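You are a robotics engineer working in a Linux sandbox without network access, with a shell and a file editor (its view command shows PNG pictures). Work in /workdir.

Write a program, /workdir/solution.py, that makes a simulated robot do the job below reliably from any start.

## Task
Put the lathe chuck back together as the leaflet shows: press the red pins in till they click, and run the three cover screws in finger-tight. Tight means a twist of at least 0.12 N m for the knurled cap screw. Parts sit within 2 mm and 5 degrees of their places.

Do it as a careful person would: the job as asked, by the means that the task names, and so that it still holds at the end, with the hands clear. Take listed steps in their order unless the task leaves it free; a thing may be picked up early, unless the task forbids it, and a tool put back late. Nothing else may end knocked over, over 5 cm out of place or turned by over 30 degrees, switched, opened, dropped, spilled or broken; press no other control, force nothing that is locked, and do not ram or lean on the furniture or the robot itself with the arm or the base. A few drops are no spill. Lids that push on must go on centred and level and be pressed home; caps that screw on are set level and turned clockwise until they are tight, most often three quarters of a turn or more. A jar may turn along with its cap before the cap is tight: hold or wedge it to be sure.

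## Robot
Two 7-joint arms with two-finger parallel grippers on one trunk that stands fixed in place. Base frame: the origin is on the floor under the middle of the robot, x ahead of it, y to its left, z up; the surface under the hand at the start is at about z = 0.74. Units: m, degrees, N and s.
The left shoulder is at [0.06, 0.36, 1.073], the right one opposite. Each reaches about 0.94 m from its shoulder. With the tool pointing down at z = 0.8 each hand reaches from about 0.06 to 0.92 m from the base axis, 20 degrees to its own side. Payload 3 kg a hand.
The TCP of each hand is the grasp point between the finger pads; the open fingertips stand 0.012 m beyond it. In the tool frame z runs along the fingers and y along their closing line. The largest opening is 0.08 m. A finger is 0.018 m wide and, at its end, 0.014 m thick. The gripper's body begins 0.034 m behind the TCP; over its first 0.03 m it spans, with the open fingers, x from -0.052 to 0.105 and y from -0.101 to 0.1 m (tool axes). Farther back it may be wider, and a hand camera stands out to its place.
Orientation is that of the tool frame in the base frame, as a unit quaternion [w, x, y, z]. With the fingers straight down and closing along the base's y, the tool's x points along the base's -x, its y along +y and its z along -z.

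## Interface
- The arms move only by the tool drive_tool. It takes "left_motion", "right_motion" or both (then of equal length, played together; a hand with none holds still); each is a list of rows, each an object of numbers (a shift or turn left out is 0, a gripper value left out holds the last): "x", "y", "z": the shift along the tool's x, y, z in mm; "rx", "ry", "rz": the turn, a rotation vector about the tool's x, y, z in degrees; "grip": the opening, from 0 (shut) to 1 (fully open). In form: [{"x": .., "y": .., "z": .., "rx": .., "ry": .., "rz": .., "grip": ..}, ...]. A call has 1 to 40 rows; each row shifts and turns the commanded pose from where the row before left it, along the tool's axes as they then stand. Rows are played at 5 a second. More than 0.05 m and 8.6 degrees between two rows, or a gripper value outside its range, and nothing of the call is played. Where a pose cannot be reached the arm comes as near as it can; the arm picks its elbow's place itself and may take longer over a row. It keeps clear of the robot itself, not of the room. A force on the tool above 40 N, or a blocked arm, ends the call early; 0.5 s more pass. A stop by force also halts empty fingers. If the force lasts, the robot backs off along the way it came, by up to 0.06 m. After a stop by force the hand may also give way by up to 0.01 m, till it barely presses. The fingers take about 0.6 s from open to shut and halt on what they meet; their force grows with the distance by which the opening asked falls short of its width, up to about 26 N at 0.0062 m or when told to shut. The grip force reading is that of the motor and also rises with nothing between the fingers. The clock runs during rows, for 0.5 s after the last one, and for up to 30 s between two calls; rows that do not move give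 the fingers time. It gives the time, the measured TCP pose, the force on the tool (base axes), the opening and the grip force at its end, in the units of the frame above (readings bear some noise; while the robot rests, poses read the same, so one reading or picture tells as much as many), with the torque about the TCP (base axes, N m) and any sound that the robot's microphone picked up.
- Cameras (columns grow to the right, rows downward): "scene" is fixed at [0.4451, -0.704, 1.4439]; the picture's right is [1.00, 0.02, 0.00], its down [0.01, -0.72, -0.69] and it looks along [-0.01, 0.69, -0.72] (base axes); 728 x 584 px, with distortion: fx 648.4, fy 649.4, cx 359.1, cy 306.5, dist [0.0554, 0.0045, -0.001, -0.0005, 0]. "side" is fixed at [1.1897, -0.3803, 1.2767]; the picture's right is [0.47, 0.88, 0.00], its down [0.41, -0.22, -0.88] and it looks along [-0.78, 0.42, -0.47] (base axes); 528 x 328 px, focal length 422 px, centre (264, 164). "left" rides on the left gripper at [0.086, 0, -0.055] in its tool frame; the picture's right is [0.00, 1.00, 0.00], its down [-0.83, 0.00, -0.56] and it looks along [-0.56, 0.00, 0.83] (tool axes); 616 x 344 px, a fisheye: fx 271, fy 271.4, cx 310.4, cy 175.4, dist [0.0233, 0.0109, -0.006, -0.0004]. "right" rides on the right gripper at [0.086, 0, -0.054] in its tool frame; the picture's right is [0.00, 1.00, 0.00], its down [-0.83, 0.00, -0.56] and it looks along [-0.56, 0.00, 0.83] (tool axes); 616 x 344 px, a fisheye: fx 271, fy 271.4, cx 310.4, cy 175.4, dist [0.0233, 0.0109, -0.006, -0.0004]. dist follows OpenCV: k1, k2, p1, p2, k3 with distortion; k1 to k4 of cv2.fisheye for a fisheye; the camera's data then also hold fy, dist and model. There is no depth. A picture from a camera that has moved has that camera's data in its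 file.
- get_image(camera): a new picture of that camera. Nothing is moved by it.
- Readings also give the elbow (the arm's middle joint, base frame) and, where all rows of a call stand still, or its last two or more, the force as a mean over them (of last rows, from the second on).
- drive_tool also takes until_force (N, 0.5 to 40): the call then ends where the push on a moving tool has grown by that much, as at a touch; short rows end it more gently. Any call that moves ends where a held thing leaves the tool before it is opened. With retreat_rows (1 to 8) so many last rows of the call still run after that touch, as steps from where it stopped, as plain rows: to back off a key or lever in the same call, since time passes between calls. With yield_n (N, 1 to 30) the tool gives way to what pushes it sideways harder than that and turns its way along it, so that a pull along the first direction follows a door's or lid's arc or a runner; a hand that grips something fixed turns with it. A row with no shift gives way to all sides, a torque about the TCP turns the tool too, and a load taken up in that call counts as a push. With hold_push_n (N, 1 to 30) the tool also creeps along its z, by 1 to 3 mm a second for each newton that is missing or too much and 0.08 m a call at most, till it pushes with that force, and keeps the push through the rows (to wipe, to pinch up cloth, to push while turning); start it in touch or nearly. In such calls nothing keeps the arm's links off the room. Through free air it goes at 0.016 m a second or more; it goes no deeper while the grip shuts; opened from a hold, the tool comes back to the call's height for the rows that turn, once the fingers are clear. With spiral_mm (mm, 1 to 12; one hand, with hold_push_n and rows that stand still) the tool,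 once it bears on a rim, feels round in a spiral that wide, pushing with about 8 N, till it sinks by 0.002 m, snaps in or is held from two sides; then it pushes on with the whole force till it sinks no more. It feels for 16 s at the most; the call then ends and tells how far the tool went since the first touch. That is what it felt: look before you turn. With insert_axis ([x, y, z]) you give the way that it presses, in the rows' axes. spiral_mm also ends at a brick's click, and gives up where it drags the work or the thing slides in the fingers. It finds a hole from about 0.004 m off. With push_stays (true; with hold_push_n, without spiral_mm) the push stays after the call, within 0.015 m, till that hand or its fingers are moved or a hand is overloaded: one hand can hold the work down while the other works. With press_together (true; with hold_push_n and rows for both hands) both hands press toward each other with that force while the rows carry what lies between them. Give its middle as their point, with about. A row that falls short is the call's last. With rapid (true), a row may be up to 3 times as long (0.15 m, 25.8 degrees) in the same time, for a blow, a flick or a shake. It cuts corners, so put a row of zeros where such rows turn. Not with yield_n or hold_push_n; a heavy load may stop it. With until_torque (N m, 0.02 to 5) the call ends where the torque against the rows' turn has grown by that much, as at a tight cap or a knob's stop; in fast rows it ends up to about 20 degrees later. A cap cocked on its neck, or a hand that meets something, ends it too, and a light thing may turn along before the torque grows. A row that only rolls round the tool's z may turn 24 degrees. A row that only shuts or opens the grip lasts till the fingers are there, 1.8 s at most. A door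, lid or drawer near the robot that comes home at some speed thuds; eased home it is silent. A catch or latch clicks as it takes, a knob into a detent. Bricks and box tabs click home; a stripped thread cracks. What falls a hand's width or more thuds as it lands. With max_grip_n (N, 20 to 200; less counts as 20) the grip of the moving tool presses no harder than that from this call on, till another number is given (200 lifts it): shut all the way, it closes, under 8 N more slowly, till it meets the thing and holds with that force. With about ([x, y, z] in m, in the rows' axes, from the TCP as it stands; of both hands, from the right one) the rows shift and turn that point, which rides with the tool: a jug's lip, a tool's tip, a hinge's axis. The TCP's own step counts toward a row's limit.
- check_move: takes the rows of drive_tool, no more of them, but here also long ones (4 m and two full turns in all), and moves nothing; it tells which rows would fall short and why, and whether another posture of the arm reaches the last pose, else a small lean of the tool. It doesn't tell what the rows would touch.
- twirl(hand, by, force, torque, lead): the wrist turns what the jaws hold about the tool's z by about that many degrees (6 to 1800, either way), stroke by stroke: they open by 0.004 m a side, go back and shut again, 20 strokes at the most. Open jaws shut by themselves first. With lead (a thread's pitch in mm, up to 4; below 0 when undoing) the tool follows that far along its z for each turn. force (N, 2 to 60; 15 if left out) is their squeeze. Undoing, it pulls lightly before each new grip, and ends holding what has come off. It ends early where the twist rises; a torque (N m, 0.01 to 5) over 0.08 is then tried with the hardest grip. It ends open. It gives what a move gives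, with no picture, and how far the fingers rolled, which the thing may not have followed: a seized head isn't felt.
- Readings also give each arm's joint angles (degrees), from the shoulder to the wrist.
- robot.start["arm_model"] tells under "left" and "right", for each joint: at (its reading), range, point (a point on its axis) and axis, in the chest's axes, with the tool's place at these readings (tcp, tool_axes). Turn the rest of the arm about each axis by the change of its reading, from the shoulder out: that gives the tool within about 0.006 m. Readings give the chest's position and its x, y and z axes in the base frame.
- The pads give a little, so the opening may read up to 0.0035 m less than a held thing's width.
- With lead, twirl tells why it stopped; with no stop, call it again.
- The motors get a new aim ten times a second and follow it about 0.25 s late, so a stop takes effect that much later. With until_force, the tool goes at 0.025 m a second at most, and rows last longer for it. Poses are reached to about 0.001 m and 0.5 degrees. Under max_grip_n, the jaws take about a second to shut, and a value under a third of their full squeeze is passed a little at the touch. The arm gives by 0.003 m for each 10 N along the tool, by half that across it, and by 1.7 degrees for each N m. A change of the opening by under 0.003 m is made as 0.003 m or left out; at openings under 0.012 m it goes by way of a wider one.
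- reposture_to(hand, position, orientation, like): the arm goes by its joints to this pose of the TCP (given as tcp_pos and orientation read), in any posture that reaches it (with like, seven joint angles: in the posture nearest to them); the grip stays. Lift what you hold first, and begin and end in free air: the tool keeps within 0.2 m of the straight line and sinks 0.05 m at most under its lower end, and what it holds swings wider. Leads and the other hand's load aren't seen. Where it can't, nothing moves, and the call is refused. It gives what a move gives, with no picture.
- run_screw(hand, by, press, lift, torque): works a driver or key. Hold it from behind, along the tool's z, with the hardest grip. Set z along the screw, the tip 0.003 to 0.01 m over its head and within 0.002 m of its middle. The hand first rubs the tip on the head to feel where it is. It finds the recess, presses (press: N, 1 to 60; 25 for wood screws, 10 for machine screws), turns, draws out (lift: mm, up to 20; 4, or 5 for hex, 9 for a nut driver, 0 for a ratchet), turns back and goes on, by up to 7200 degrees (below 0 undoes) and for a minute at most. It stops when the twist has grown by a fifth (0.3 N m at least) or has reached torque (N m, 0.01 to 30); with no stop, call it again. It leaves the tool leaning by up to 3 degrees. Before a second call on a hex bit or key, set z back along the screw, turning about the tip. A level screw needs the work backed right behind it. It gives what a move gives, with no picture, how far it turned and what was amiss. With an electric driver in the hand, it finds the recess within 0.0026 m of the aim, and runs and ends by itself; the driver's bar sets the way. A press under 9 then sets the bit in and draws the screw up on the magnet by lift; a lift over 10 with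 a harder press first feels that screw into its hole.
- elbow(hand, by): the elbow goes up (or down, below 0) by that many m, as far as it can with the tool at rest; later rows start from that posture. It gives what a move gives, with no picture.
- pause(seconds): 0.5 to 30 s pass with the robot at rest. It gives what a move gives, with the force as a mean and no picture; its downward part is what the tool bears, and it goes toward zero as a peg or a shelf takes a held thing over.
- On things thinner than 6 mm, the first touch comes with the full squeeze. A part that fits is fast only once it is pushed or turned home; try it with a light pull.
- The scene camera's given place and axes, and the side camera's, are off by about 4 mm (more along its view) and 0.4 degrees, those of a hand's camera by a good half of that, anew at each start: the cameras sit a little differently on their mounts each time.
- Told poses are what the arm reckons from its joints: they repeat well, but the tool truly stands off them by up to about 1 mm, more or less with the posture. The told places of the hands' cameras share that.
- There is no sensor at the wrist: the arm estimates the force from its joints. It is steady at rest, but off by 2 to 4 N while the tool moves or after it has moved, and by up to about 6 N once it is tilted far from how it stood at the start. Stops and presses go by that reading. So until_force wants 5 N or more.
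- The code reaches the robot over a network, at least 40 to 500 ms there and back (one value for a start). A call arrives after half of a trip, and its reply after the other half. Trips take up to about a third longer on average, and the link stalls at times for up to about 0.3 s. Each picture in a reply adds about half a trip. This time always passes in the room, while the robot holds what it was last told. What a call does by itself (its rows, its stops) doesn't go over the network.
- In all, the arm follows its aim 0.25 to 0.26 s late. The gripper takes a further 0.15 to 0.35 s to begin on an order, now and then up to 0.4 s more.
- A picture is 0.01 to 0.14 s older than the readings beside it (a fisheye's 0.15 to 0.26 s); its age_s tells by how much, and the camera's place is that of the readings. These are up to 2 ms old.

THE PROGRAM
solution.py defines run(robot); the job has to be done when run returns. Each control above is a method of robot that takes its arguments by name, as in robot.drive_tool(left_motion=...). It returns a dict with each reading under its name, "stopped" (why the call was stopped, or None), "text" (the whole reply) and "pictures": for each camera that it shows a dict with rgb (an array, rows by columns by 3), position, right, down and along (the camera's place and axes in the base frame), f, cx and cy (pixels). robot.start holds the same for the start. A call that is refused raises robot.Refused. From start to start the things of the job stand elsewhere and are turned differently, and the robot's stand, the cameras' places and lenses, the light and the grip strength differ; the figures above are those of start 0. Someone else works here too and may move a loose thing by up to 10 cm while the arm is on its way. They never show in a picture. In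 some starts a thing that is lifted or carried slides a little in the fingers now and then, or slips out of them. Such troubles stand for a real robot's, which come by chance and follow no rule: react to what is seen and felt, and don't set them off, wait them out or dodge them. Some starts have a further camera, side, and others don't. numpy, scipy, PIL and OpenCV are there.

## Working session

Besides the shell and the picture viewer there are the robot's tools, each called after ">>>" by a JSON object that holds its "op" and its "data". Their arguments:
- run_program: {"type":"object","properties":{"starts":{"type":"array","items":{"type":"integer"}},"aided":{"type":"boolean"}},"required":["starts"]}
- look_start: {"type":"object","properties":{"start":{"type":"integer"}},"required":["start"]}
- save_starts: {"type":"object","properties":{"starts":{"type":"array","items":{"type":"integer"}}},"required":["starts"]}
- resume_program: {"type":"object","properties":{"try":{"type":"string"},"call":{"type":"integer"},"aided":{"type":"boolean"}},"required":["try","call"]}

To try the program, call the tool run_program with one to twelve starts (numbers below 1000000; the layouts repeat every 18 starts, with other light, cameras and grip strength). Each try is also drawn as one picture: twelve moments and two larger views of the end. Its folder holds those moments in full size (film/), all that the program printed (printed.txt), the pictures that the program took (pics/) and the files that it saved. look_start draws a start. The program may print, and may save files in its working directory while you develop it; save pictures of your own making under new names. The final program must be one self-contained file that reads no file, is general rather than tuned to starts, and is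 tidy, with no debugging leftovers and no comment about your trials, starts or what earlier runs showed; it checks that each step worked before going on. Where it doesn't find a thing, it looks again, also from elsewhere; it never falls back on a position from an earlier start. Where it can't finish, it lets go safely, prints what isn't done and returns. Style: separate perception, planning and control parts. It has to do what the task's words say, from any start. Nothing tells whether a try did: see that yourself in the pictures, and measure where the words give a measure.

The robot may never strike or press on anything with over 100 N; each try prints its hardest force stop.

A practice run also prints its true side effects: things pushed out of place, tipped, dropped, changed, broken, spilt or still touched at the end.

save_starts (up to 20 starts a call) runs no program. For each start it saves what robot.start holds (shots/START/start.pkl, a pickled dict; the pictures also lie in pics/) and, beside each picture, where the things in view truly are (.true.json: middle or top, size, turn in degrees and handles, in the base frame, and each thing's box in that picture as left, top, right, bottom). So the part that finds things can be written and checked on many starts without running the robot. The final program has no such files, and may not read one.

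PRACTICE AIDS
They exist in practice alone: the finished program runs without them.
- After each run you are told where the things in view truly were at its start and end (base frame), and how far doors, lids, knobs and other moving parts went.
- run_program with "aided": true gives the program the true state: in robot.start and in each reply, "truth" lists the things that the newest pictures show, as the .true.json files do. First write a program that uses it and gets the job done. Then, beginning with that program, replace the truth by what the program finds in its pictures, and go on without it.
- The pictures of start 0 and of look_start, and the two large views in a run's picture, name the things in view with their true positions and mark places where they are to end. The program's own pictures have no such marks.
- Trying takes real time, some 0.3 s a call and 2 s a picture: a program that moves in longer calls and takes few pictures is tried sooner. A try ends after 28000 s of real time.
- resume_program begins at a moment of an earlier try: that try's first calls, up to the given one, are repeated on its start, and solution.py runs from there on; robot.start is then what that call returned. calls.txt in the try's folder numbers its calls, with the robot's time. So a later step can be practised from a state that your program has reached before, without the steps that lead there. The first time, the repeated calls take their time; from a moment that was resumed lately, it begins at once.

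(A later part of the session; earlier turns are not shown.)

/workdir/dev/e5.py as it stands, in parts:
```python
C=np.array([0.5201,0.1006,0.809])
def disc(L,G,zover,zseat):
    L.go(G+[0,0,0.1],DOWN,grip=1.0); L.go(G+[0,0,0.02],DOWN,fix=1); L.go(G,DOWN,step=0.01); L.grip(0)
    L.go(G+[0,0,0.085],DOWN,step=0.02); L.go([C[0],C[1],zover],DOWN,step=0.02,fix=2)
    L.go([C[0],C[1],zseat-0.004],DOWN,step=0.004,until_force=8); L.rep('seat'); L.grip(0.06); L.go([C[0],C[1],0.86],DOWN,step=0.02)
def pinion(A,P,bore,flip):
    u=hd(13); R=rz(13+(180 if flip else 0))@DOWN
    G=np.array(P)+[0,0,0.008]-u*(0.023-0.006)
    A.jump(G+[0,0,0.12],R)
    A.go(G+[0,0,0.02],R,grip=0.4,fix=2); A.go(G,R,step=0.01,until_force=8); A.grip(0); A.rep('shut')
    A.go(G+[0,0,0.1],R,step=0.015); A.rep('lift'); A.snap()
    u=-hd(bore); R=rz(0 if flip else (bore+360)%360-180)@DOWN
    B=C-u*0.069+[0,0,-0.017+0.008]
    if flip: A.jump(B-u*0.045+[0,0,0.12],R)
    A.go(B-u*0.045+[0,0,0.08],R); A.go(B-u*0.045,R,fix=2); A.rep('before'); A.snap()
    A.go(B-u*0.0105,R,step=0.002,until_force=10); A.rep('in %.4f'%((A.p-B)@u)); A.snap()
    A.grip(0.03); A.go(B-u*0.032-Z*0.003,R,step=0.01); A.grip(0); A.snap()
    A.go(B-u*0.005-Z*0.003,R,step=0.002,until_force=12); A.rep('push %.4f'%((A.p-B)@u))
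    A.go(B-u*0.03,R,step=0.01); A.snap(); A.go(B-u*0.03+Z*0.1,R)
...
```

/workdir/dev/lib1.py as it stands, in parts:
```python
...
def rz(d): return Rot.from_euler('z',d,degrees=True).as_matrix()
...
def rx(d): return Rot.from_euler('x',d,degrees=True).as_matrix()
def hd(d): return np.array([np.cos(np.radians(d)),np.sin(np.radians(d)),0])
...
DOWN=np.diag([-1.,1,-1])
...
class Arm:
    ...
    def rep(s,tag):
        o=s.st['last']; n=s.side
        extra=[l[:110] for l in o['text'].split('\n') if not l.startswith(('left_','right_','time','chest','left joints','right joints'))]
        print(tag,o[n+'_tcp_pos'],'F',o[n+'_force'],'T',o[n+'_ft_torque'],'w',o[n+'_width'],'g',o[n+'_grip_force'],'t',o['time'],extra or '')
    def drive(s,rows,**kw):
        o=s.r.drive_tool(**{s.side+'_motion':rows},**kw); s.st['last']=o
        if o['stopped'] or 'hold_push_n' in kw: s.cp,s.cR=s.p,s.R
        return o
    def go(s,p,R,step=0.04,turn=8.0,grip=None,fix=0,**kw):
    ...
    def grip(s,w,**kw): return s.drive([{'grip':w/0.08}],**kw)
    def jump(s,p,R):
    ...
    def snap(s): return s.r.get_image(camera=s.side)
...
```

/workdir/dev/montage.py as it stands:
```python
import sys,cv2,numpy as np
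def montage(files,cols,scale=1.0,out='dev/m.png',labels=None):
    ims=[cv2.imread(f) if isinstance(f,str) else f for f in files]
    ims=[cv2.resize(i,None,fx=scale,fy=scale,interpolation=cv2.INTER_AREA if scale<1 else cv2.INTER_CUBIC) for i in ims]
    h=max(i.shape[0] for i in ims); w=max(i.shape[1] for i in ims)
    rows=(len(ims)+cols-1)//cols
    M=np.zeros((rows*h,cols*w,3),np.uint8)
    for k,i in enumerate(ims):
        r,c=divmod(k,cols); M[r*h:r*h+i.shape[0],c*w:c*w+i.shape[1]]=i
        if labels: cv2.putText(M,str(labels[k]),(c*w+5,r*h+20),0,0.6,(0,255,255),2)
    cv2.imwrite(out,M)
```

>>> {"op": "run_program", "data": {"starts": [0]}}

```text
start 0: the program ran to its end; ended at 153 s after 89 calls; force stops 0; side effects: none; picture: runs/006_start0/film.png
truly, at the start (base frame, m): scroll gear middle [0.609, 0.278, 0.752], turned 50.0 degrees; thrust ring middle [0.364, 0.267, 0.744], turned 50.0 degrees; back cover middle [0.561, 0.497, 0.75], turned -104.0 degrees; pinion middle [0.37, -0.135, 0.761], turned -77.0 degrees; pinion middle [0.384, -0.198, 0.761], turned -77.0 degrees; pinion middle [0.399, -0.262, 0.761], turned -77.0 degrees; retaining pin middle [0.571, -0.294, 0.746], turned -95.0 degrees; knurled cap screw middle [0.669, 0.166, 0.748], turned 59.0 degrees; retaining pin middle [0.684, -0.002, 0.746], turned -132.0 degrees; knurled cap screw middle [0.357, -0.034, 0.748], turned 94.0 degrees; retaining pin middle [0.64, -0.072, 0.746], turned -151.0 degrees; knurled cap screw middle [0.487, -0.352, 0.748], turned 40.0 degrees; parts block middle [0.427, -0.188, 0.749], turned -77.0 degrees; leaflet middle [0.845, 0.052, 0.873], turned -80.0 degrees
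truly, at the end (base frame, m): scroll gear middle [0.52, 0.1, 0.786], turned 51.0 degrees; thrust ring middle [0.52, 0.1, 0.802], turned 50.0 degrees; back cover middle [0.561, 0.497, 0.75], turned -104.0 degrees; pinion middle [0.374, -0.024, 0.749], turned -20.0 degrees; pinion middle [0.495, 0.143, 0.794], turned -151.0 degrees; pinion middle [0.569, 0.1, 0.794], turned 89.0 degrees; retaining pin middle [0.571, -0.294, 0.746], turned -95.0 degrees; knurled cap screw middle [0.669, 0.166, 0.748], turned 59.0 degrees; retaining pin middle [0.684, -0.002, 0.746], turned -132.0 degrees; knurled cap screw middle [0.35, -0.035, 0.748], turned -178.0 degrees; retaining pin middle [0.64, -0.072, 0.746], turned -151.0 degrees; knurled cap screw middle [0.487, -0.352, 0.748], turned 40.0 degrees; parts block middle [0.427, -0.189, 0.749], turned -77.0 degrees
 2.2] T [-0.24, -0.13, -0.12] w 0.051 g 26.3 t 38.3 ['stopped in row 7 (left hand): the force on the tool changed by as much as was asked; the commanded pose now li']
jump right [ 22. -10.  16. 162.   6.  28.  20.] 0.0 got [20.6, -10.0, 18.0, 162.1, 6.3, 27.5, 19.9] err [-0.4  0.2 -0.6] dt 1.6 None
shut [0.3536, -0.1392, 0.7692] F [1.3, 1.0, 0.6] T [-0.09, 0.31, 0.09] w 0.017 g 25.8 t 50.3 
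lift [0.3533, -0.1388, 0.8688] F [-1.5, 1.4, -0.5] T [-0.04, 0.0, 0.0] w 0.017 g 25.7 t 52.6 
before [0.4628, 0.0019, 0.7999] F [-0.9, 0.7, -0.2] T [-0.13, 0.11, 0.12] w 0.017 g 26.3 t 56.3 
in -0.0211 [0.4753, 0.0224, 0.8006] F [-1.5, -0.3, 1.3] T [0.05, -0.05, 0.07] w 0.017 g 26.2 t 60.4 ['stopped in row 16 (right hand): the force on the tool changed by as much as was asked; the commanded pose now ']
push -0.0096 [0.4805, 0.0327, 0.7966] F [-1.6, 0.4, 0.9] T [-0.11, -0.1, 0.0] w 0.0 g 20.4 t 68.6 ['stopped in row 15 (right hand): the force on the tool changed by as much as was asked; the commanded pose now ']
jump right [ 18. -13.  11. 166.   6.  27.  10.] 0.0 got [17.3, -13.5, 11.3, 166.0, 5.8, 27.3, 10.2] err [-0.  -0.4  0.5] dt 2.1 None
shut [0.3677, -0.2026, 0.7693] F [-1.0, -0.1, -0.4] T [0.12, 0.12, 0.09] w 0.017 g 26.0 t 80.8 
lift [0.367, -0.2015, 0.8695] F [-0.5, -0.5, -0.9] T [0.03, 0.0, -0.06] w 0.017 g 26.2 t 83.1 
before [0.4629, 0.1994, 0.8] F [-0.1, 1.0, -0.5] T [0.08, 0.07, 0.04] w 0.017 g 25.7 t 88.9 
in -0.0129 [0.4792, 0.1715, 0.8017] F [-0.8, 4.4, 3.7] T [0.18, 0.38, 0.22] w 0.017 g 25.8 t 93.7 
push -0.0113 [0.4791, 0.1696, 0.7973] F [-5.3, 9.3, 0.0] T [0.2, 0.27, 0.05] w 0.0 g 20.0 t 102.8 
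jump right [  14.  -15.    2.  168.    1.   27. -178.] 0.0 got [15.2, -14.8, 1.3, 167.6, 1.1, 27.3, -177.6] err [-0.1  0.  -0.2] dt 7.7 None
shut [0.3823, -0.2659, 0.7692] F [-0.8, 0.1, -1.5] T [0.08, 0.17, 0.21] w 0.017 g 26.6 t 119.7 
lift [0.3825, -0.2661, 0.8692] F [-0.3, -1.2, -0.3] T [0.29, 0.16, -0.04] w 0.017 g 25.7 t 122.0 
jump right [ 29.  44.  13.  77. -10.  60.  44.] 0.0 got [29.9, 43.6, 12.3, 77.0, -9.7, 60.5, 43.7] err [ 0.3  0.3 -0.8] dt 6.5 None
before [0.6338, 0.1006, 0.7999] F [-0.6, 0.0, 0.3] T [0.1, 0.16, 0.0] w 0.017 g 26.2 t 131.1 
in -0.0129 [0.602, 0.1002, 0.8016] F [4.4, 0.2, 1.6] T [0.08, 0.12, 0.09] w 0.017 g 25.9 t 135.8 
push -0.0124 [0.6015, 0.1001, 0.7975] F [0.0, 1.4, 0.6] T [0.0, 0.12, -0.03] w 0.0 g 19.8 t 144.3 ['stopped in row 14 (right hand): the force on the tool changed by as much as was asked; the commanded pose now ']
```

```bash
cd /workdir; cat > dev/show.py <<'E'
import sys,glob; sys.path.insert(0,'/workdir/dev')
from montage import *
def show(run,sel=None,crop=(60,344,130,490),cols=5,scale=1.08,gamma=0.75,out='/workdir/dev/m1.png'):
    d=glob.glob(f'/workdir/runs/{run:03d}_*')[0]
    f=[x for x in sorted(glob.glob(d+'/pics/*.png')) if not x.split('/')[-1].startswith('000')]
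    if isinstance(sel,slice): f=f[sel]
    elif sel is not None: f=[x for x in f if int(x.split('/')[-1].split('_')[0]) in sel]
    ims=[(255*(cv2.imread(x)[crop[0]:crop[1],crop[2]:crop[3]]/255.)**gamma).astype(np.uint8) for x in f]
    montage(ims,cols,scale,out,[x.split('/')[-1][:-4] for x in f])
E
python3 -c "
import sys; sys.path.insert(0,'dev')
from show import *
show(6,crop=(130,344,170,450),scale=1.4)"
```

```text
(no output)
```

View /workdir/dev/m1.png

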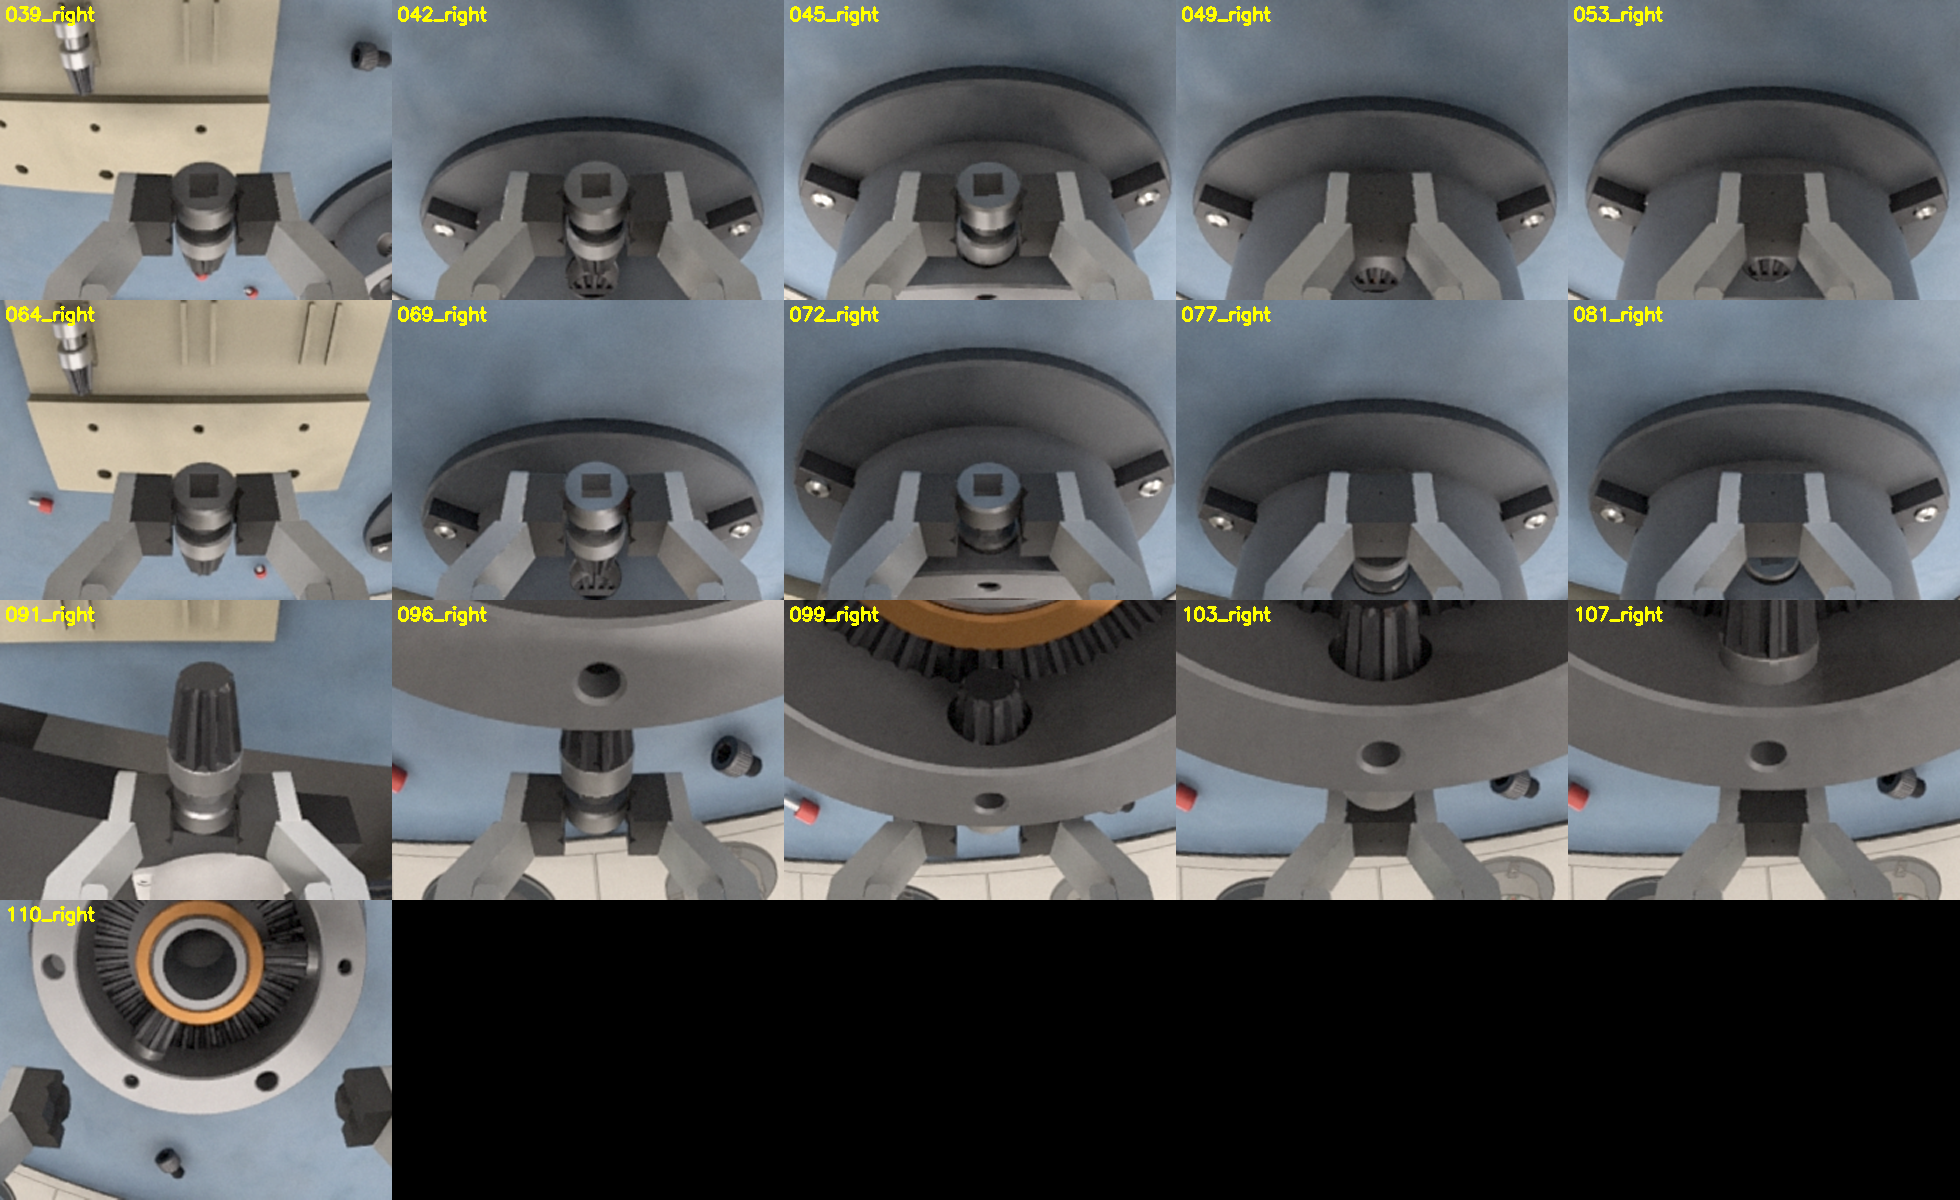

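```bash
cd /workdir; sed -i 's/-0.017+0.008/-0.015+0.008/' dev/e5.py; cat > dev/e6.py <<'E'
def handover(H,Rv,P,ang,head,rad,shank):
    # P: middle of the part, ang: shank direction
    u=hd(ang); R=rz(ang+180)@DOWN
    neck=np.array(P)+u*(head-(head+shank)/2)
    G=neck+u*0.0108; G[2]=0.7532
    H.jump(G+Z*0.12,R); H.go(G+Z*0.02,R,grip=0.35,fix=2); H.snap(); H.go(G,R,step=0.005,until_force=8); H.rep('down'); H.grip(0); H.rep('shut'); H.snap()
    H.go(G+Z*0.12,R,step=0.02); H.snap()
    off=np.array([-0.0108,0,0.7532-P[2]])
    N=np.array([0.45,-0.10,0.92])
    RH=rx(45)@rz(90)@DOWN
    H.jump(N-RH@off,RH); H.go(N-RH@off,RH,fix=2); H.rep('holder'); H.snap()
    zr=RH[:,0]; yr=-RH[:,2]; xr=np.cross(yr,zr)
    if xr[0]>0: xr,yr=-xr,-yr
    RR=np.stack([xr,yr,zr],1)
    T=N-zr*0.0135
    Rv.grip(2*rad+0.008)
    Rv.jump(T-zr*0.08,RR); Rv.go(T-zr*0.03,RR,fix=2); Rv.snap(); H.snap()
    Rv.go(T,RR,step=0.005,until_force=8); Rv.rep('recv'); print('err',RR.T@(Rv.p-T)*1000); Rv.snap(); H.snap(); H.r.get_image(camera='side')
    Rv.grip(0); Rv.rep('recv shut'); H.rep('holder'); H.grip(0.03); Rv.rep('after'); Rv.go(T-zr*0.04,RR,step=0.01); Rv.snap(); H.snap()
    H.jump([0.45,-0.35,1.0],DOWN)
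def run(robot):
    st={'last':robot.start}; L=Arm(robot,'left',st); Rr=Arm(robot,'right',st)
    Rr.go([0.40,-0.30,1.0],DOWN)
    disc(L,np.array([0.609,0.278,0.767]),0.845,0.800)
    disc(L,np.array([0.364,0.267,0.7535]),0.828,0.811)
    L.go([0.45,0.45,1.05],DOWN)
    pinion(Rr,[0.370,-0.135,0.761],-120,False)
    pinion(Rr,[0.384,-0.198,0.761],120,False)
    pinion(Rr,[0.399,-0.262,0.761],0,True)
    Rr.go([0.45,-0.2,1.0],DOWN)
    print('=====')
    handover(Rr,L,[0.5712,-0.2925,0.7463],-95,0.011,0.00625,0.010)
    Hh=C+hd(120)*0.06
    L.jump(Hh+Z*0.08,DOWN); L.go(Hh+Z*0.027,DOWN,fix=3); L.snap()
    L.go(Hh+Z*0.010,DOWN,step=0.002,until_force=6); L.rep('pin'); L.snap()
    L.drive([{}]*5,hold_push_n=10,spiral_mm=3); L.rep('spiral'); L.snap()
    L.grip(0.025); L.go(Hh+Z*0.04,DOWN,step=0.01); L.grip(0); L.snap()
    for f in (8,15,25,35):
        L.go(Hh+Z*0.012,DOWN,step=0.002,until_force=f); L.rep('press %d'%f)
    L.go(Hh+Z*0.06,DOWN,step=0.01); L.snap()
    G=np.array([0.569,0.494,0.7635]); R=rz(0)@DOWN
    L.go(G+Z*0.13,DOWN,grip=1.0); L.go(G+Z*0.02,R,fix=1); L.go(G,R,step=0.01); L.grip(0); L.rep('cover'); L.snap()
    L.go(G+Z*0.11,R,step=0.02); R=rz(14.3)@DOWN; L.go([C[0],C[1],0.86],R,step=0.02,fix=2); L.snap()
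    L.go([C[0],C[1],0.825],R,step=0.003,until_force=8); L.rep('cover down'); L.snap(); L.grip(0.07); L.go([C[0],C[1],0.90],R); L.snap()
    L.go([0.45,0.45,1.05],DOWN)
E
(cat dev/lib1.py; sed '/^def run/,$d' dev/e5.py; cat dev/e6.py) > solution.py
```

```text
(no output)
```

>>> {"op": "run_program", "data": {"starts": [0]}}

```text
start 0: the program ran to its end; ended at 254 s after 157 calls; force stops 0; side effects: none; picture: runs/007_start0/film.png
truly, at the start (base frame, m): scroll gear middle [0.609, 0.278, 0.752], turned 50.0 degrees; thrust ring middle [0.364, 0.267, 0.744], turned 50.0 degrees; back cover middle [0.561, 0.497, 0.75], turned -104.0 degrees; pinion middle [0.37, -0.135, 0.761], turned -77.0 degrees; pinion middle [0.384, -0.198, 0.761], turned -77.0 degrees; pinion middle [0.399, -0.262, 0.761], turned -77.0 degrees; retaining pin middle [0.571, -0.294, 0.746], turned -95.0 degrees; knurled cap screw middle [0.669, 0.166, 0.748], turned 59.0 degrees; retaining pin middle [0.684, -0.002, 0.746], turned -132.0 degrees; knurled cap screw middle [0.357, -0.034, 0.748], turned 94.0 degrees; retaining pin middle [0.64, -0.072, 0.746], turned -151.0 degrees; knurled cap screw middle [0.487, -0.352, 0.748], turned 40.0 degrees; parts block middle [0.427, -0.188, 0.749], turned -77.0 degrees; leaflet middle [0.845, 0.052, 0.873], turned -80.0 degrees
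truly, at the end (base frame, m): scroll gear middle [0.52, 0.1, 0.786], turned 51.0 degrees; thrust ring middle [0.52, 0.1, 0.802], turned 51.0 degrees; back cover middle [0.51, 0.1, 0.818], turned -90.0 degrees; pinion middle [0.495, 0.057, 0.794], turned -30.0 degrees; pinion middle [0.569, 0.1, 0.794], turned 89.0 degrees; retaining pin middle [0.49, 0.152, 0.81], turned -93.0 degrees; knurled cap screw middle [0.669, 0.166, 0.748], turned 59.0 degrees; retaining pin middle [0.684, -0.002, 0.746], turned -132.0 degrees; knurled cap screw middle [0.357, -0.034, 0.748], turned 94.0 degrees; retaining pin middle [0.64, -0.072, 0.746], turned -151.0 degrees; knurled cap screw middle [0.487, -0.352, 0.748], turned 40.0 degrees; parts block middle [0.427, -0.188, 0.749], turned -77.0 degrees
 -0.2] dt 3.1 None
holder [0.4499, -0.1126, 0.9169] F [0.0, -0.3, -0.1] T [0.21, -0.01, -0.08] w 0.005 g 25.9 t 173.7 
jump left [ 23.   2.  19. 136.  76.  33. -23.] 0.0 got [26.3, 1.9, 15.3, 136.1, 76.0, 32.5, -22.8] err [-0.2 -0.6 -0.2] dt 2.8 None
recv [0.4503, -0.09, 0.9293] F [-0.2, 3.3, -1.1] T [-0.57, -0.36, -0.18] w 0.02 g 0.1 t 183.4 
err [-0.3     0.495  -0.1472]
recv shut [0.4503, -0.0898, 0.9292] F [0.3, 3.0, -0.8] T [-0.42, -0.34, -0.24] w 0.0112 g 26.3 t 185.6 
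holder [0.4499, -0.1127, 0.917] F [-0.6, -0.2, 1.2] T [-0.09, -0.12, -0.1] w 0.005 g 26.0 t 185.6 
after [0.4504, -0.0899, 0.9294] F [0.4, 2.4, -1.0] T [-0.46, -0.33, -0.26] w 0.0118 g 26.6 t 186.9 
jump right [  3. -22.  -1. 153.  -1.  49.   2.] 0.0 got [2.8, -21.9, -1.2, 153.0, -0.9, 48.9, 2.4] err [ 0.2 -0.2 -0.5] dt 4.8 None
jump left [ 16.   6.  10. 142.  -2.  32.  27.] 0.0 got [16.7, 6.2, 8.9, 142.0, -1.7, 31.8, 27.1] err [-0.   0.   0.3] dt 2.9 None
pin [0.4903, 0.1525, 0.833] F [-1.1, 1.4, 1.3] T [-0.23, -0.11, -0.1] w 0.0118 g 26.0 t 200.9 ['stopped in row 4 (left hand): the force on the tool changed by as much as was asked; the commanded pose now li']
spiral [0.4913, 0.1517, 0.8291] F [-1.3, 1.6, 2.2] T [-0.06, -0.18, -0.13] w 0.0118 g 25.9 t 211.1 ['the left tool went since the first touch: [0.001, -0.0008, -0.003]', 'stopped in row 5 (left hand): it sank and bears again, or is held from two sides; the commanded pose is now th']
press 8 [0.4903, 0.1522, 0.8381] F [0.8, 2.5, 0.8] T [-0.35, -0.08, -0.07] w 0.0 g 20.3 t 217.7 ['stopped in row 8 (left hand): the force on the tool changed by as much as was asked; the commanded pose now li']
press 15 [0.4902, 0.1522, 0.838] F [-0.7, 3.4, 0.7] T [-0.36, -0.11, -0.08] w 0.0 g 20.4 t 219.2 ['stopped in row 4 (left hand): the force on the tool changed by as much as was asked; the commanded pose now li']
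press 25 [0.4912, 0.152, 0.8374] F [-1.2, 2.8, 0.5] T [-0.37, -0.15, -0.06] w 0.0 g 20.3 t 221.2 ['stopped in row 6 (left hand): the force on the tool changed by as much as was asked; the commanded pose now li']
press 35 [0.4902, 0.1526, 0.8333] F [-6.9, 5.1, 30.0] T [-0.35, 0.03, -0.04] w 0.0 g 20.4 t 223.9 ['heard: snap']
cover [0.5698, 0.4938, 0.7625] F [-2.0, 2.4, 1.6] T [-0.4, -0.15, -0.07] w 0.0535 g 26.0 t 234.9 
cover down [0.5197, 0.1007, 0.8301] F [-0.6, 1.7, -2.5] T [-0.21, -0.11, -0.02] w 0.0535 g 26.0 t 247.9 ['stopped in row 12 (left hand): the force on the tool changed by as much as was asked; the commanded pose now l']
```

```bash
cd /workdir; grep -A5 ===== runs/007_start0/printed.txt | cut -c1-200; grep -E "^(in|push)" runs/007_start0/printed.txt | cut -c1-150; tail -3 runs/007_start0/calls.txt; python3 -c "
import sys; sys.path.insert(0,'dev')
from show import *
show(7,slice(15,None),crop=(110,344,170,450),scale=1.4)"
```

```text
=====
jump right [  5.  13.   2. 135.  -1.  32. -78.] 0.0 got [2.9, 13.2, 3.3, 134.9, -1.3, 32.0, -77.9] err [ 0.4  0.7 -0.1] dt 3.3 None
down [0.57, -0.3036, 0.7534] F [-0.8, -0.5, -0.3] T [0.15, 0.13, 0.11] w 0.028 g 0.1 t 165.6 
shut [0.57, -0.3037, 0.7535] F [-1.0, -0.5, 0.0] T [0.16, 0.11, 0.11] w 0.0047 g 26.2 t 167.1 
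jump right [  14.    0.    9.  148.   79.   41. -133.] 0.0 got [6.7, 0.2, 17.1, 148.0, 78.4, 41.5, -132.8] err [-0.2  0.2 -0.2] dt 3.1 None
holder [0.4499, -0.1126, 0.9169] F [0.0, -0.3, -0.1] T [0.21, -0.01, -0.08] w 0.005 g 25.9 t 173.7 
in -0.0104 [0.4809, 0.0316, 0.8028] F [3.2, -2.2, -1.0] T [0.12, 0.1, 0.07] w 0.017 g 25.6 t 66.0 
push -0.0122 [0.4792, 0.0304, 0.7996] F [-1.2, -0.5, 1.0] T [-0.06, 0.03, 0.12] w 0.0 g 20.1 t 74.3 ['stopped in row 14 (right hand): the force on the
in -0.0106 [0.4805, 0.1697, 0.8028] F [0.3, -0.1, 0.0] T [0.18, 0.27, 0.02] w 0.017 g 25.9 t 99.2 
push -0.0111 [0.4792, 0.1695, 0.7995] F [-5.1, 7.6, -1.0] T [0.18, 0.22, 0.16] w 0.0 g 20.3 t 107.6 
in -0.0110 [0.6001, 0.1001, 0.8018] F [0.1, 0.5, -0.8] T [0.15, 0.13, 0.02] w 0.017 g 26.0 t 142.6 
push -0.0123 [0.6014, 0.0999, 0.7994] F [0.3, -1.0, -0.7] T [0.32, 0.01, 0.2] w 0.0 g 19.6 t 150.8 ['stopped in row 15 (right hand): the force on the 
155 250.8 s drive_tool
156 251.0 s get_image
157 254.0 s drive_tool
```

View /workdir/dev/m1.png

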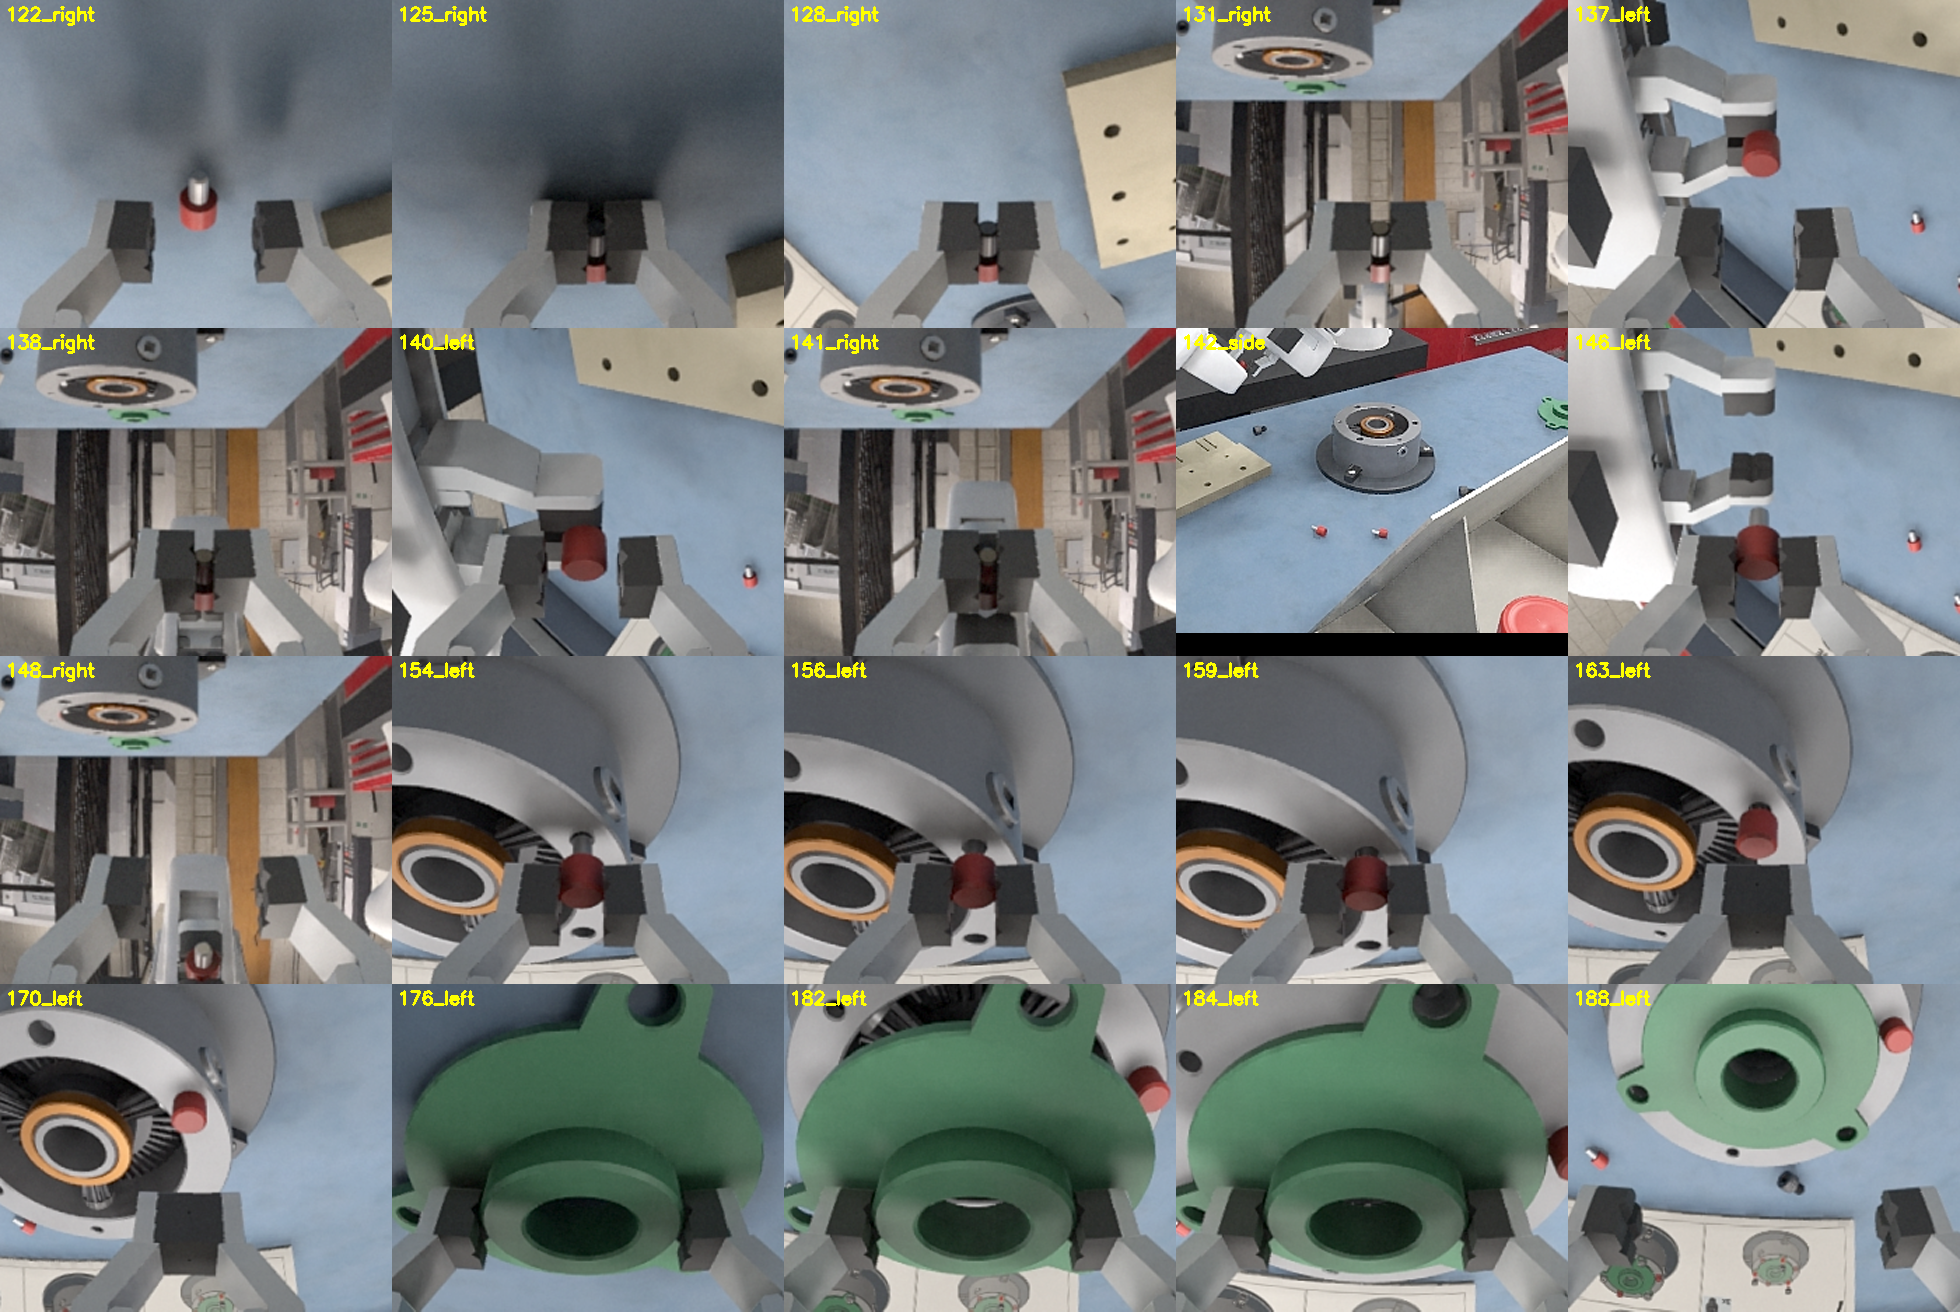

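```bash
cd /workdir; cat > dev/e7.py <<'E'
def run(robot):
    st={'last':robot.start}; L=Arm(robot,'left',st); Rr=Arm(robot,'right',st)
    print(robot.start.keys())
    handover(Rr,L,[0.4872,-0.3535,0.748],40,0.010,0.008,0.013)
    Hh=C+hd(180)*0.06
    L.jump(Hh+Z*0.08,DOWN); L.go(Hh+Z*0.036,DOWN,fix=3); L.snap()
    L.go(Hh+Z*0.015,DOWN,step=0.002,until_force=6); L.rep('screw'); L.snap()
    L.drive([{}]*5,hold_push_n=8,spiral_mm=3); L.rep('spiral'); L.snap()
    for k in range(4):
        o=robot.twirl(hand='left',by=720,force=20,torque=0.2,lead=1.5); st['last']=o; L.cp,L.cR=L.p,L.R; L.rep('twirl'); print(o['text'].split('chest axes')[1], o['left_joint angles']); L.snap()
    L.go(L.p+Z*0.04,L.R); L.snap()
E
(cat dev/lib1.py; sed '/^def run/,$d' dev/e5.py; sed '/^def run/,$d' dev/e6.py; cat dev/e7.py) > solution.py
```

```text
(no output)
```

>>> {"op": "resume_program", "data": {"try": "007_start0", "call": 157}}

```text
start 0: the program ran to its end; ended at 497 s after 47 calls; force stops 0; side effects: none; picture: runs/008_start0/film.png
truly, at the start (base frame, m): scroll gear middle [0.609, 0.278, 0.752], turned 50.0 degrees; thrust ring middle [0.364, 0.267, 0.744], turned 50.0 degrees; back cover middle [0.561, 0.497, 0.75], turned -104.0 degrees; pinion middle [0.37, -0.135, 0.761], turned -77.0 degrees; pinion middle [0.384, -0.198, 0.761], turned -77.0 degrees; pinion middle [0.399, -0.262, 0.761], turned -77.0 degrees; retaining pin middle [0.571, -0.294, 0.746], turned -95.0 degrees; knurled cap screw middle [0.669, 0.166, 0.748], turned 59.0 degrees; retaining pin middle [0.684, -0.002, 0.746], turned -132.0 degrees; knurled cap screw middle [0.357, -0.034, 0.748], turned 94.0 degrees; retaining pin middle [0.64, -0.072, 0.746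], turned -151.0 degrees; knurled cap screw middle [0.487, -0.352, 0.748], turned 40.0 degrees; parts block middle [0.427, -0.188, 0.749], turned -77.0 degrees; leaflet middle [0.845, 0.052, 0.873], turned -80.0 degrees
truly, at the end (base frame, m): back cover middle [0.511, 0.1, 0.817], turned -90.0 degrees; pinion middle [0.495, 0.057, 0.794], turned -30.0 degrees; pinion middle [0.569, 0.1, 0.794], turned 89.0 degrees; retaining pin middle [0.49, 0.152, 0.81], turned -93.0 degrees; knurled cap screw middle [0.669, 0.166, 0.748], turned 59.0 degrees; retaining pin middle [0.684, -0.002, 0.746], turned -132.0 degrees; knurled cap screw middle [0.357, -0.034, 0.748], turned 94.0 degrees; retaining pin middle [0.64, -0.072, 0.746], turned -151.0 degrees; knurled cap screw middle [0.46, 0.1, 0.813], turned -97.0 degrees; parts block middle [0.427, -0.188, 0.749], turned -77.0 degrees; leaflet middle [0.845, 0.052, 0.873], turned -80.0 degrees
1 t 276.7 
jump left [ 23.   2.  19. 136.  76.  33. -23.] 0.0 got [26.2, 2.0, 15.3, 136.1, 76.4, 32.5, -23.0] err [-0.1 -0.1 -0.6] dt 3.0 None
recv [0.4502, -0.0905, 0.9297] F [-0.7, 3.6, -0.1] T [-0.57, -0.07, -0.02] w 0.0245 g 0.2 t 285.5 
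err [-0.2    -0.1414 -0.0765]
recv shut [0.4503, -0.09, 0.9295] F [-0.2, 5.0, -0.5] T [-0.5, 0.05, -0.02] w 0.0147 g 25.6 t 287.6 
holder [0.4495, -0.1114, 0.9164] F [-1.0, -1.8, 1.4] T [0.14, -0.01, -0.28] w 0.0067 g 26.3 t 287.6 
after [0.4502, -0.0905, 0.9299] F [0.9, 3.8, -1.1] T [-0.62, 0.08, -0.15] w 0.015 g 26.1 t 289.0 
jump right [  3. -22.  -1. 153.  -1.  49.   2.] 0.0 got [2.4, -21.8, -1.0, 152.8, -0.6, 49.3, 1.8] err [-0.2 -0.6 -0.2] dt 4.7 None
jump left [ 19.   6.  13. 142.  -3.  32.  35.] 0.0 got [21.7, 6.2, 11.1, 142.1, -2.1, 31.6, 34.2] err [-0.5 -0.2 -0.4] dt 2.9 None
screw [0.4601, 0.1004, 0.8352] F [-1.0, 2.6, 2.7] T [-0.47, -0.09, -0.17] w 0.0147 g 26.1 t 304.4 ['stopped in row 7 (left hand): the force on the tool changed by as much as was asked; the commanded pose now li']
spiral [0.46, 0.1004, 0.8351] F [-1.3, 3.6, 1.9] T [-0.48, -0.11, -0.18] w 0.0147 g 26.0 t 311.1 ['the left tool went since the first touch: [0.0, 0.0, -0.0001]', 'stopped in row 5 (left hand): it sank and bears again, or is held from two sides; the commanded pose is now th']
twirl [0.4602, 0.1004, 0.8312] F [-1.7, 2.4, -1.1] T [-0.39, -0.28, -0.08] w 0.025 g 0.0 t 351.9 ['fingers rolled: 720.0', 'strokes: 5']
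: [[1.0, 0.0, 0.0], [0.0, 1.0, 0.0], [0.0, 0.0, 1.0]]
fingers rolled: 720.0
strokes: 5 [-12.6, 20.5, 41.4, 140.6, -30.0, 26.6, -126.4]
twirl [0.4592, 0.1003, 0.8288] F [0.5, 3.0, -1.3] T [-0.5, -0.04, -0.15] w 0.025 g 0.0 t 401.4 ['fingers rolled: 720.0', 'strokes: 5']
: [[1.0, 0.0, 0.0], [0.0, 1.0, 0.0], [0.0, 0.0, 1.0]]
fingers rolled: 720.0
strokes: 5 [-13.7, 21.4, 42.3, 140.4, -31.7, 26.9, -125.9]
twirl [0.4603, 0.1014, 0.8329] F [-0.4, 0.5, -0.8] T [-0.13, -0.04, -0.12] w 0.025 g 0.0 t 466.4 ['fingers rolled: 501.0', 'strokes: 8']
: [[1.0, 0.0, 0.0], [0.0, 1.0, 0.0], [0.0, 0.0, 1.0]]
fingers rolled: 501.0
strokes: 8 [-49.5, 67.4, 78.8, 135.2, -80.7, 65.4, -209.9]
twirl [0.4603, 0.1015, 0.8329] F [-0.4, 0.7, -0.8] T [-0.13, 0.03, -0.15] w 0.015 g 17.6 t 494.9 ['fingers rolled: 2.0', 'strokes: 5', 'stopped: the arm has no room for the strokes']
: [[1.0, 0.0, 0.0], [0.0, 1.0, 0.0], [0.0, 0.0, 1.0]]
fingers rolled: 2.0
strokes: 5
stopped: the arm has no room for the strokes [-49.7, 68.3, 79.1, 135.2, -81.3, 66.2, -209.9]
```

```bash
cd /workdir; head -6 runs/008_start0/printed.txt | cut -c1-400; grep -n twirl runs/008_start0/calls.txt; python3 -c "
import sys; sys.path.insert(0,'dev')
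from show import *
show(8,slice(-18,None),crop=(110,344,170,450),scale=1.15,cols=6,gamma=0.6)"
```

```text
dict_keys(['stopped', 'text', 'time', 'left_tcp_pos', 'left_orientation', 'left_force', 'left_ft_torque', 'left_width', 'left_grip_force', 'left_joint angles', 'left_elbow', 'right_tcp_pos', 'right_orientation', 'right_force', 'right_ft_torque', 'right_width', 'right_grip_force', 'right_joint angles', 'right_elbow', "left joints allow a turn about the tool's z of", 'chest position', 'chest axes', 
jump right [  -4.    3.    5.  150.   -1.   27. -206.] 0.0616 got [-89.4, 68.8, 87.8, 143.1, -78.7, 72.1, -168.4] err [0.1 0.2 0.2] dt 5.1 None
down [0.4943, -0.3478, 0.7533] F [-0.1, -0.7, 0.7] T [0.18, 0.11, 0.12] w 0.027 g 0.0 t 262.9 
shut [0.4943, -0.3479, 0.7534] F [0.0, -0.7, 0.6] T [0.19, 0.11, 0.12] w 0.007 g 26.0 t 264.2 
jump right [  14.    0.   10.  148.   79.   41. -133.] 0.0 got [5.9, 0.3, 18.2, 148.0, 78.8, 40.9, -133.0] err [-0.2  0.2  0.4] dt 6.8 None
holder [0.4494, -0.1109, 0.916] F [-0.1, -0.3, -1.0] T [0.15, 0.03, -0.03] w 0.0067 g 26.1 t 276.7 
195:195 351.9 s twirl
197:197 401.4 s twirl
199:199 466.4 s twirl
201:201 494.9 s twirl
```

View /workdir/dev/m1.png

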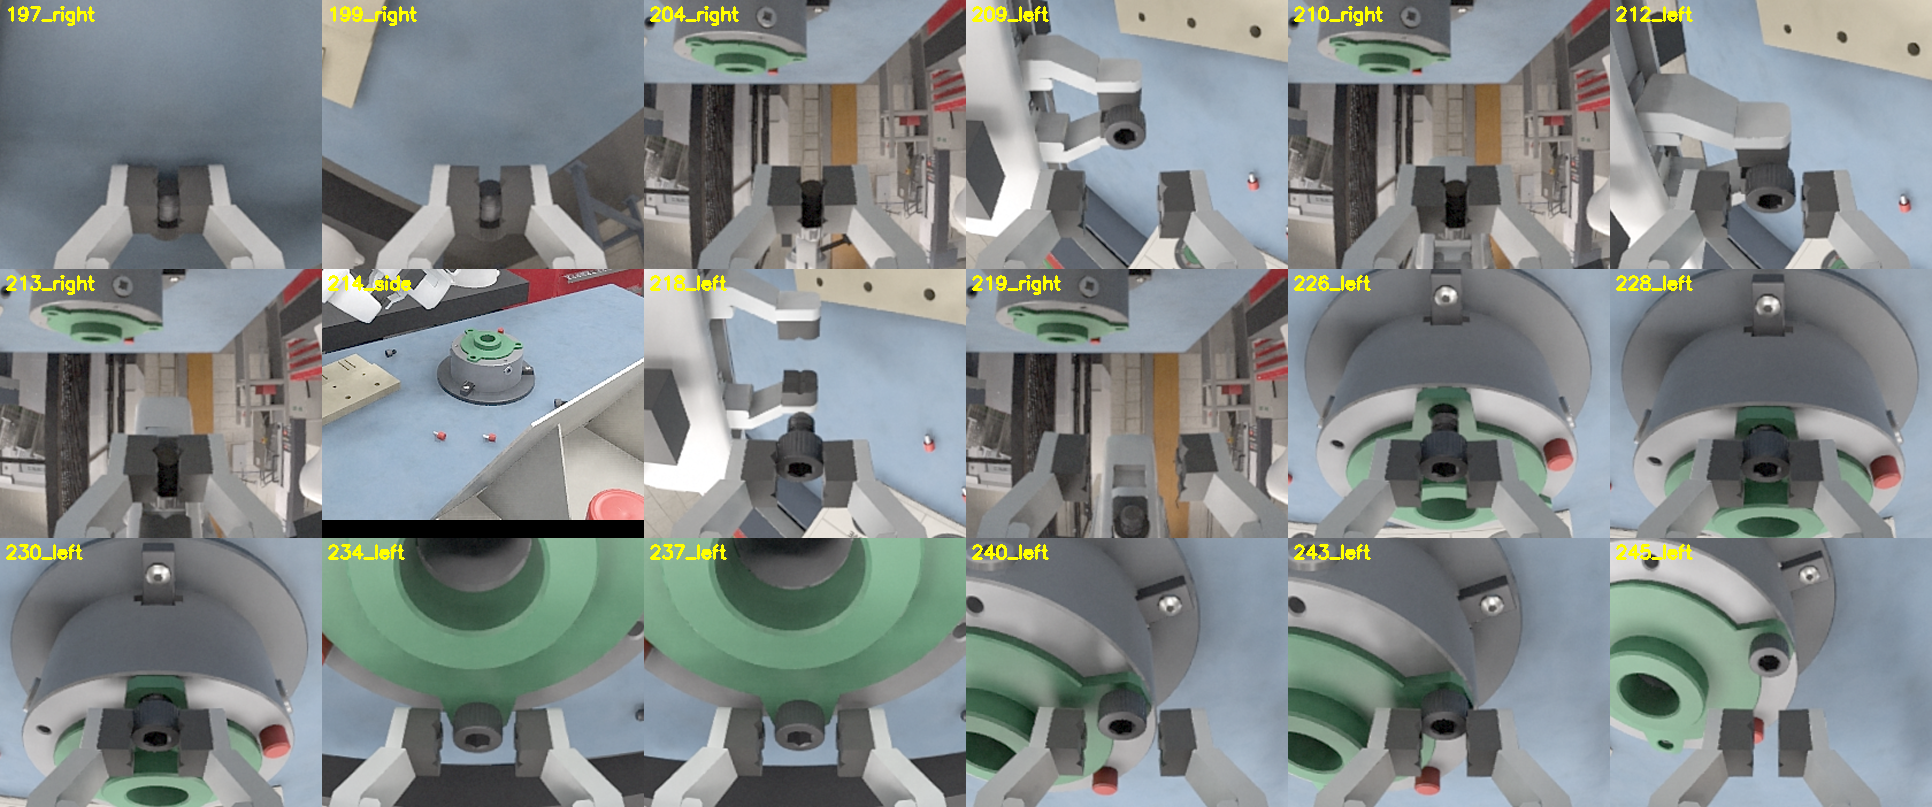

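```bash
cd /workdir; cat > dev/e8.py <<'E'
def run(robot):
    st={'last':robot.start}; L=Arm(robot,'left',st); Rr=Arm(robot,'right',st)
    p=L.p
    def roll(n,d,z=0,**kw):
        o=L.r.drive_tool(left_motion=[{'rz':float(d),'z':float(z)}]*n,**kw); st['last']=o
        print('roll',n*d,'z',o['left_tcp_pos'],'Fz',o['left_force'][2],'Tz',o['left_ft_torque'][2],'J',o['left_joint angles'][0],o['left_joint angles'][6],'t',o['time'],(o['stopped'] or '')[:90],[l for l in o['text'].split('\n') if 'heard' in l])
        return o
    roll(5,24,0.1,until_torque=0.3)
    for k in range(9):
        L.grip(0.023)
        j=st['last']['left_joint angles'][6]
        n=int(np.ceil((85-j)/24)); roll(n,-(85-j)/n)
        L.grip(0); L.rep('shut')
        o=roll(10,24,0.1,until_torque=0.3)
        if o['stopped']:
            for i in range(6): roll(1,3)
            roll(10,6); L.snap()
            for i in range(3): roll(1,-3)
            break
    L.grip(0.023); L.rep('open'); L.snap()
    L.grip(0); L.rep('shut')
    for i in range(8): roll(1,2)
    L.grip(0.023); L.rep('open'); L.snap()
E
(cat dev/lib1.py; cat dev/e8.py) > solution.py
```

```text
(no output)
```

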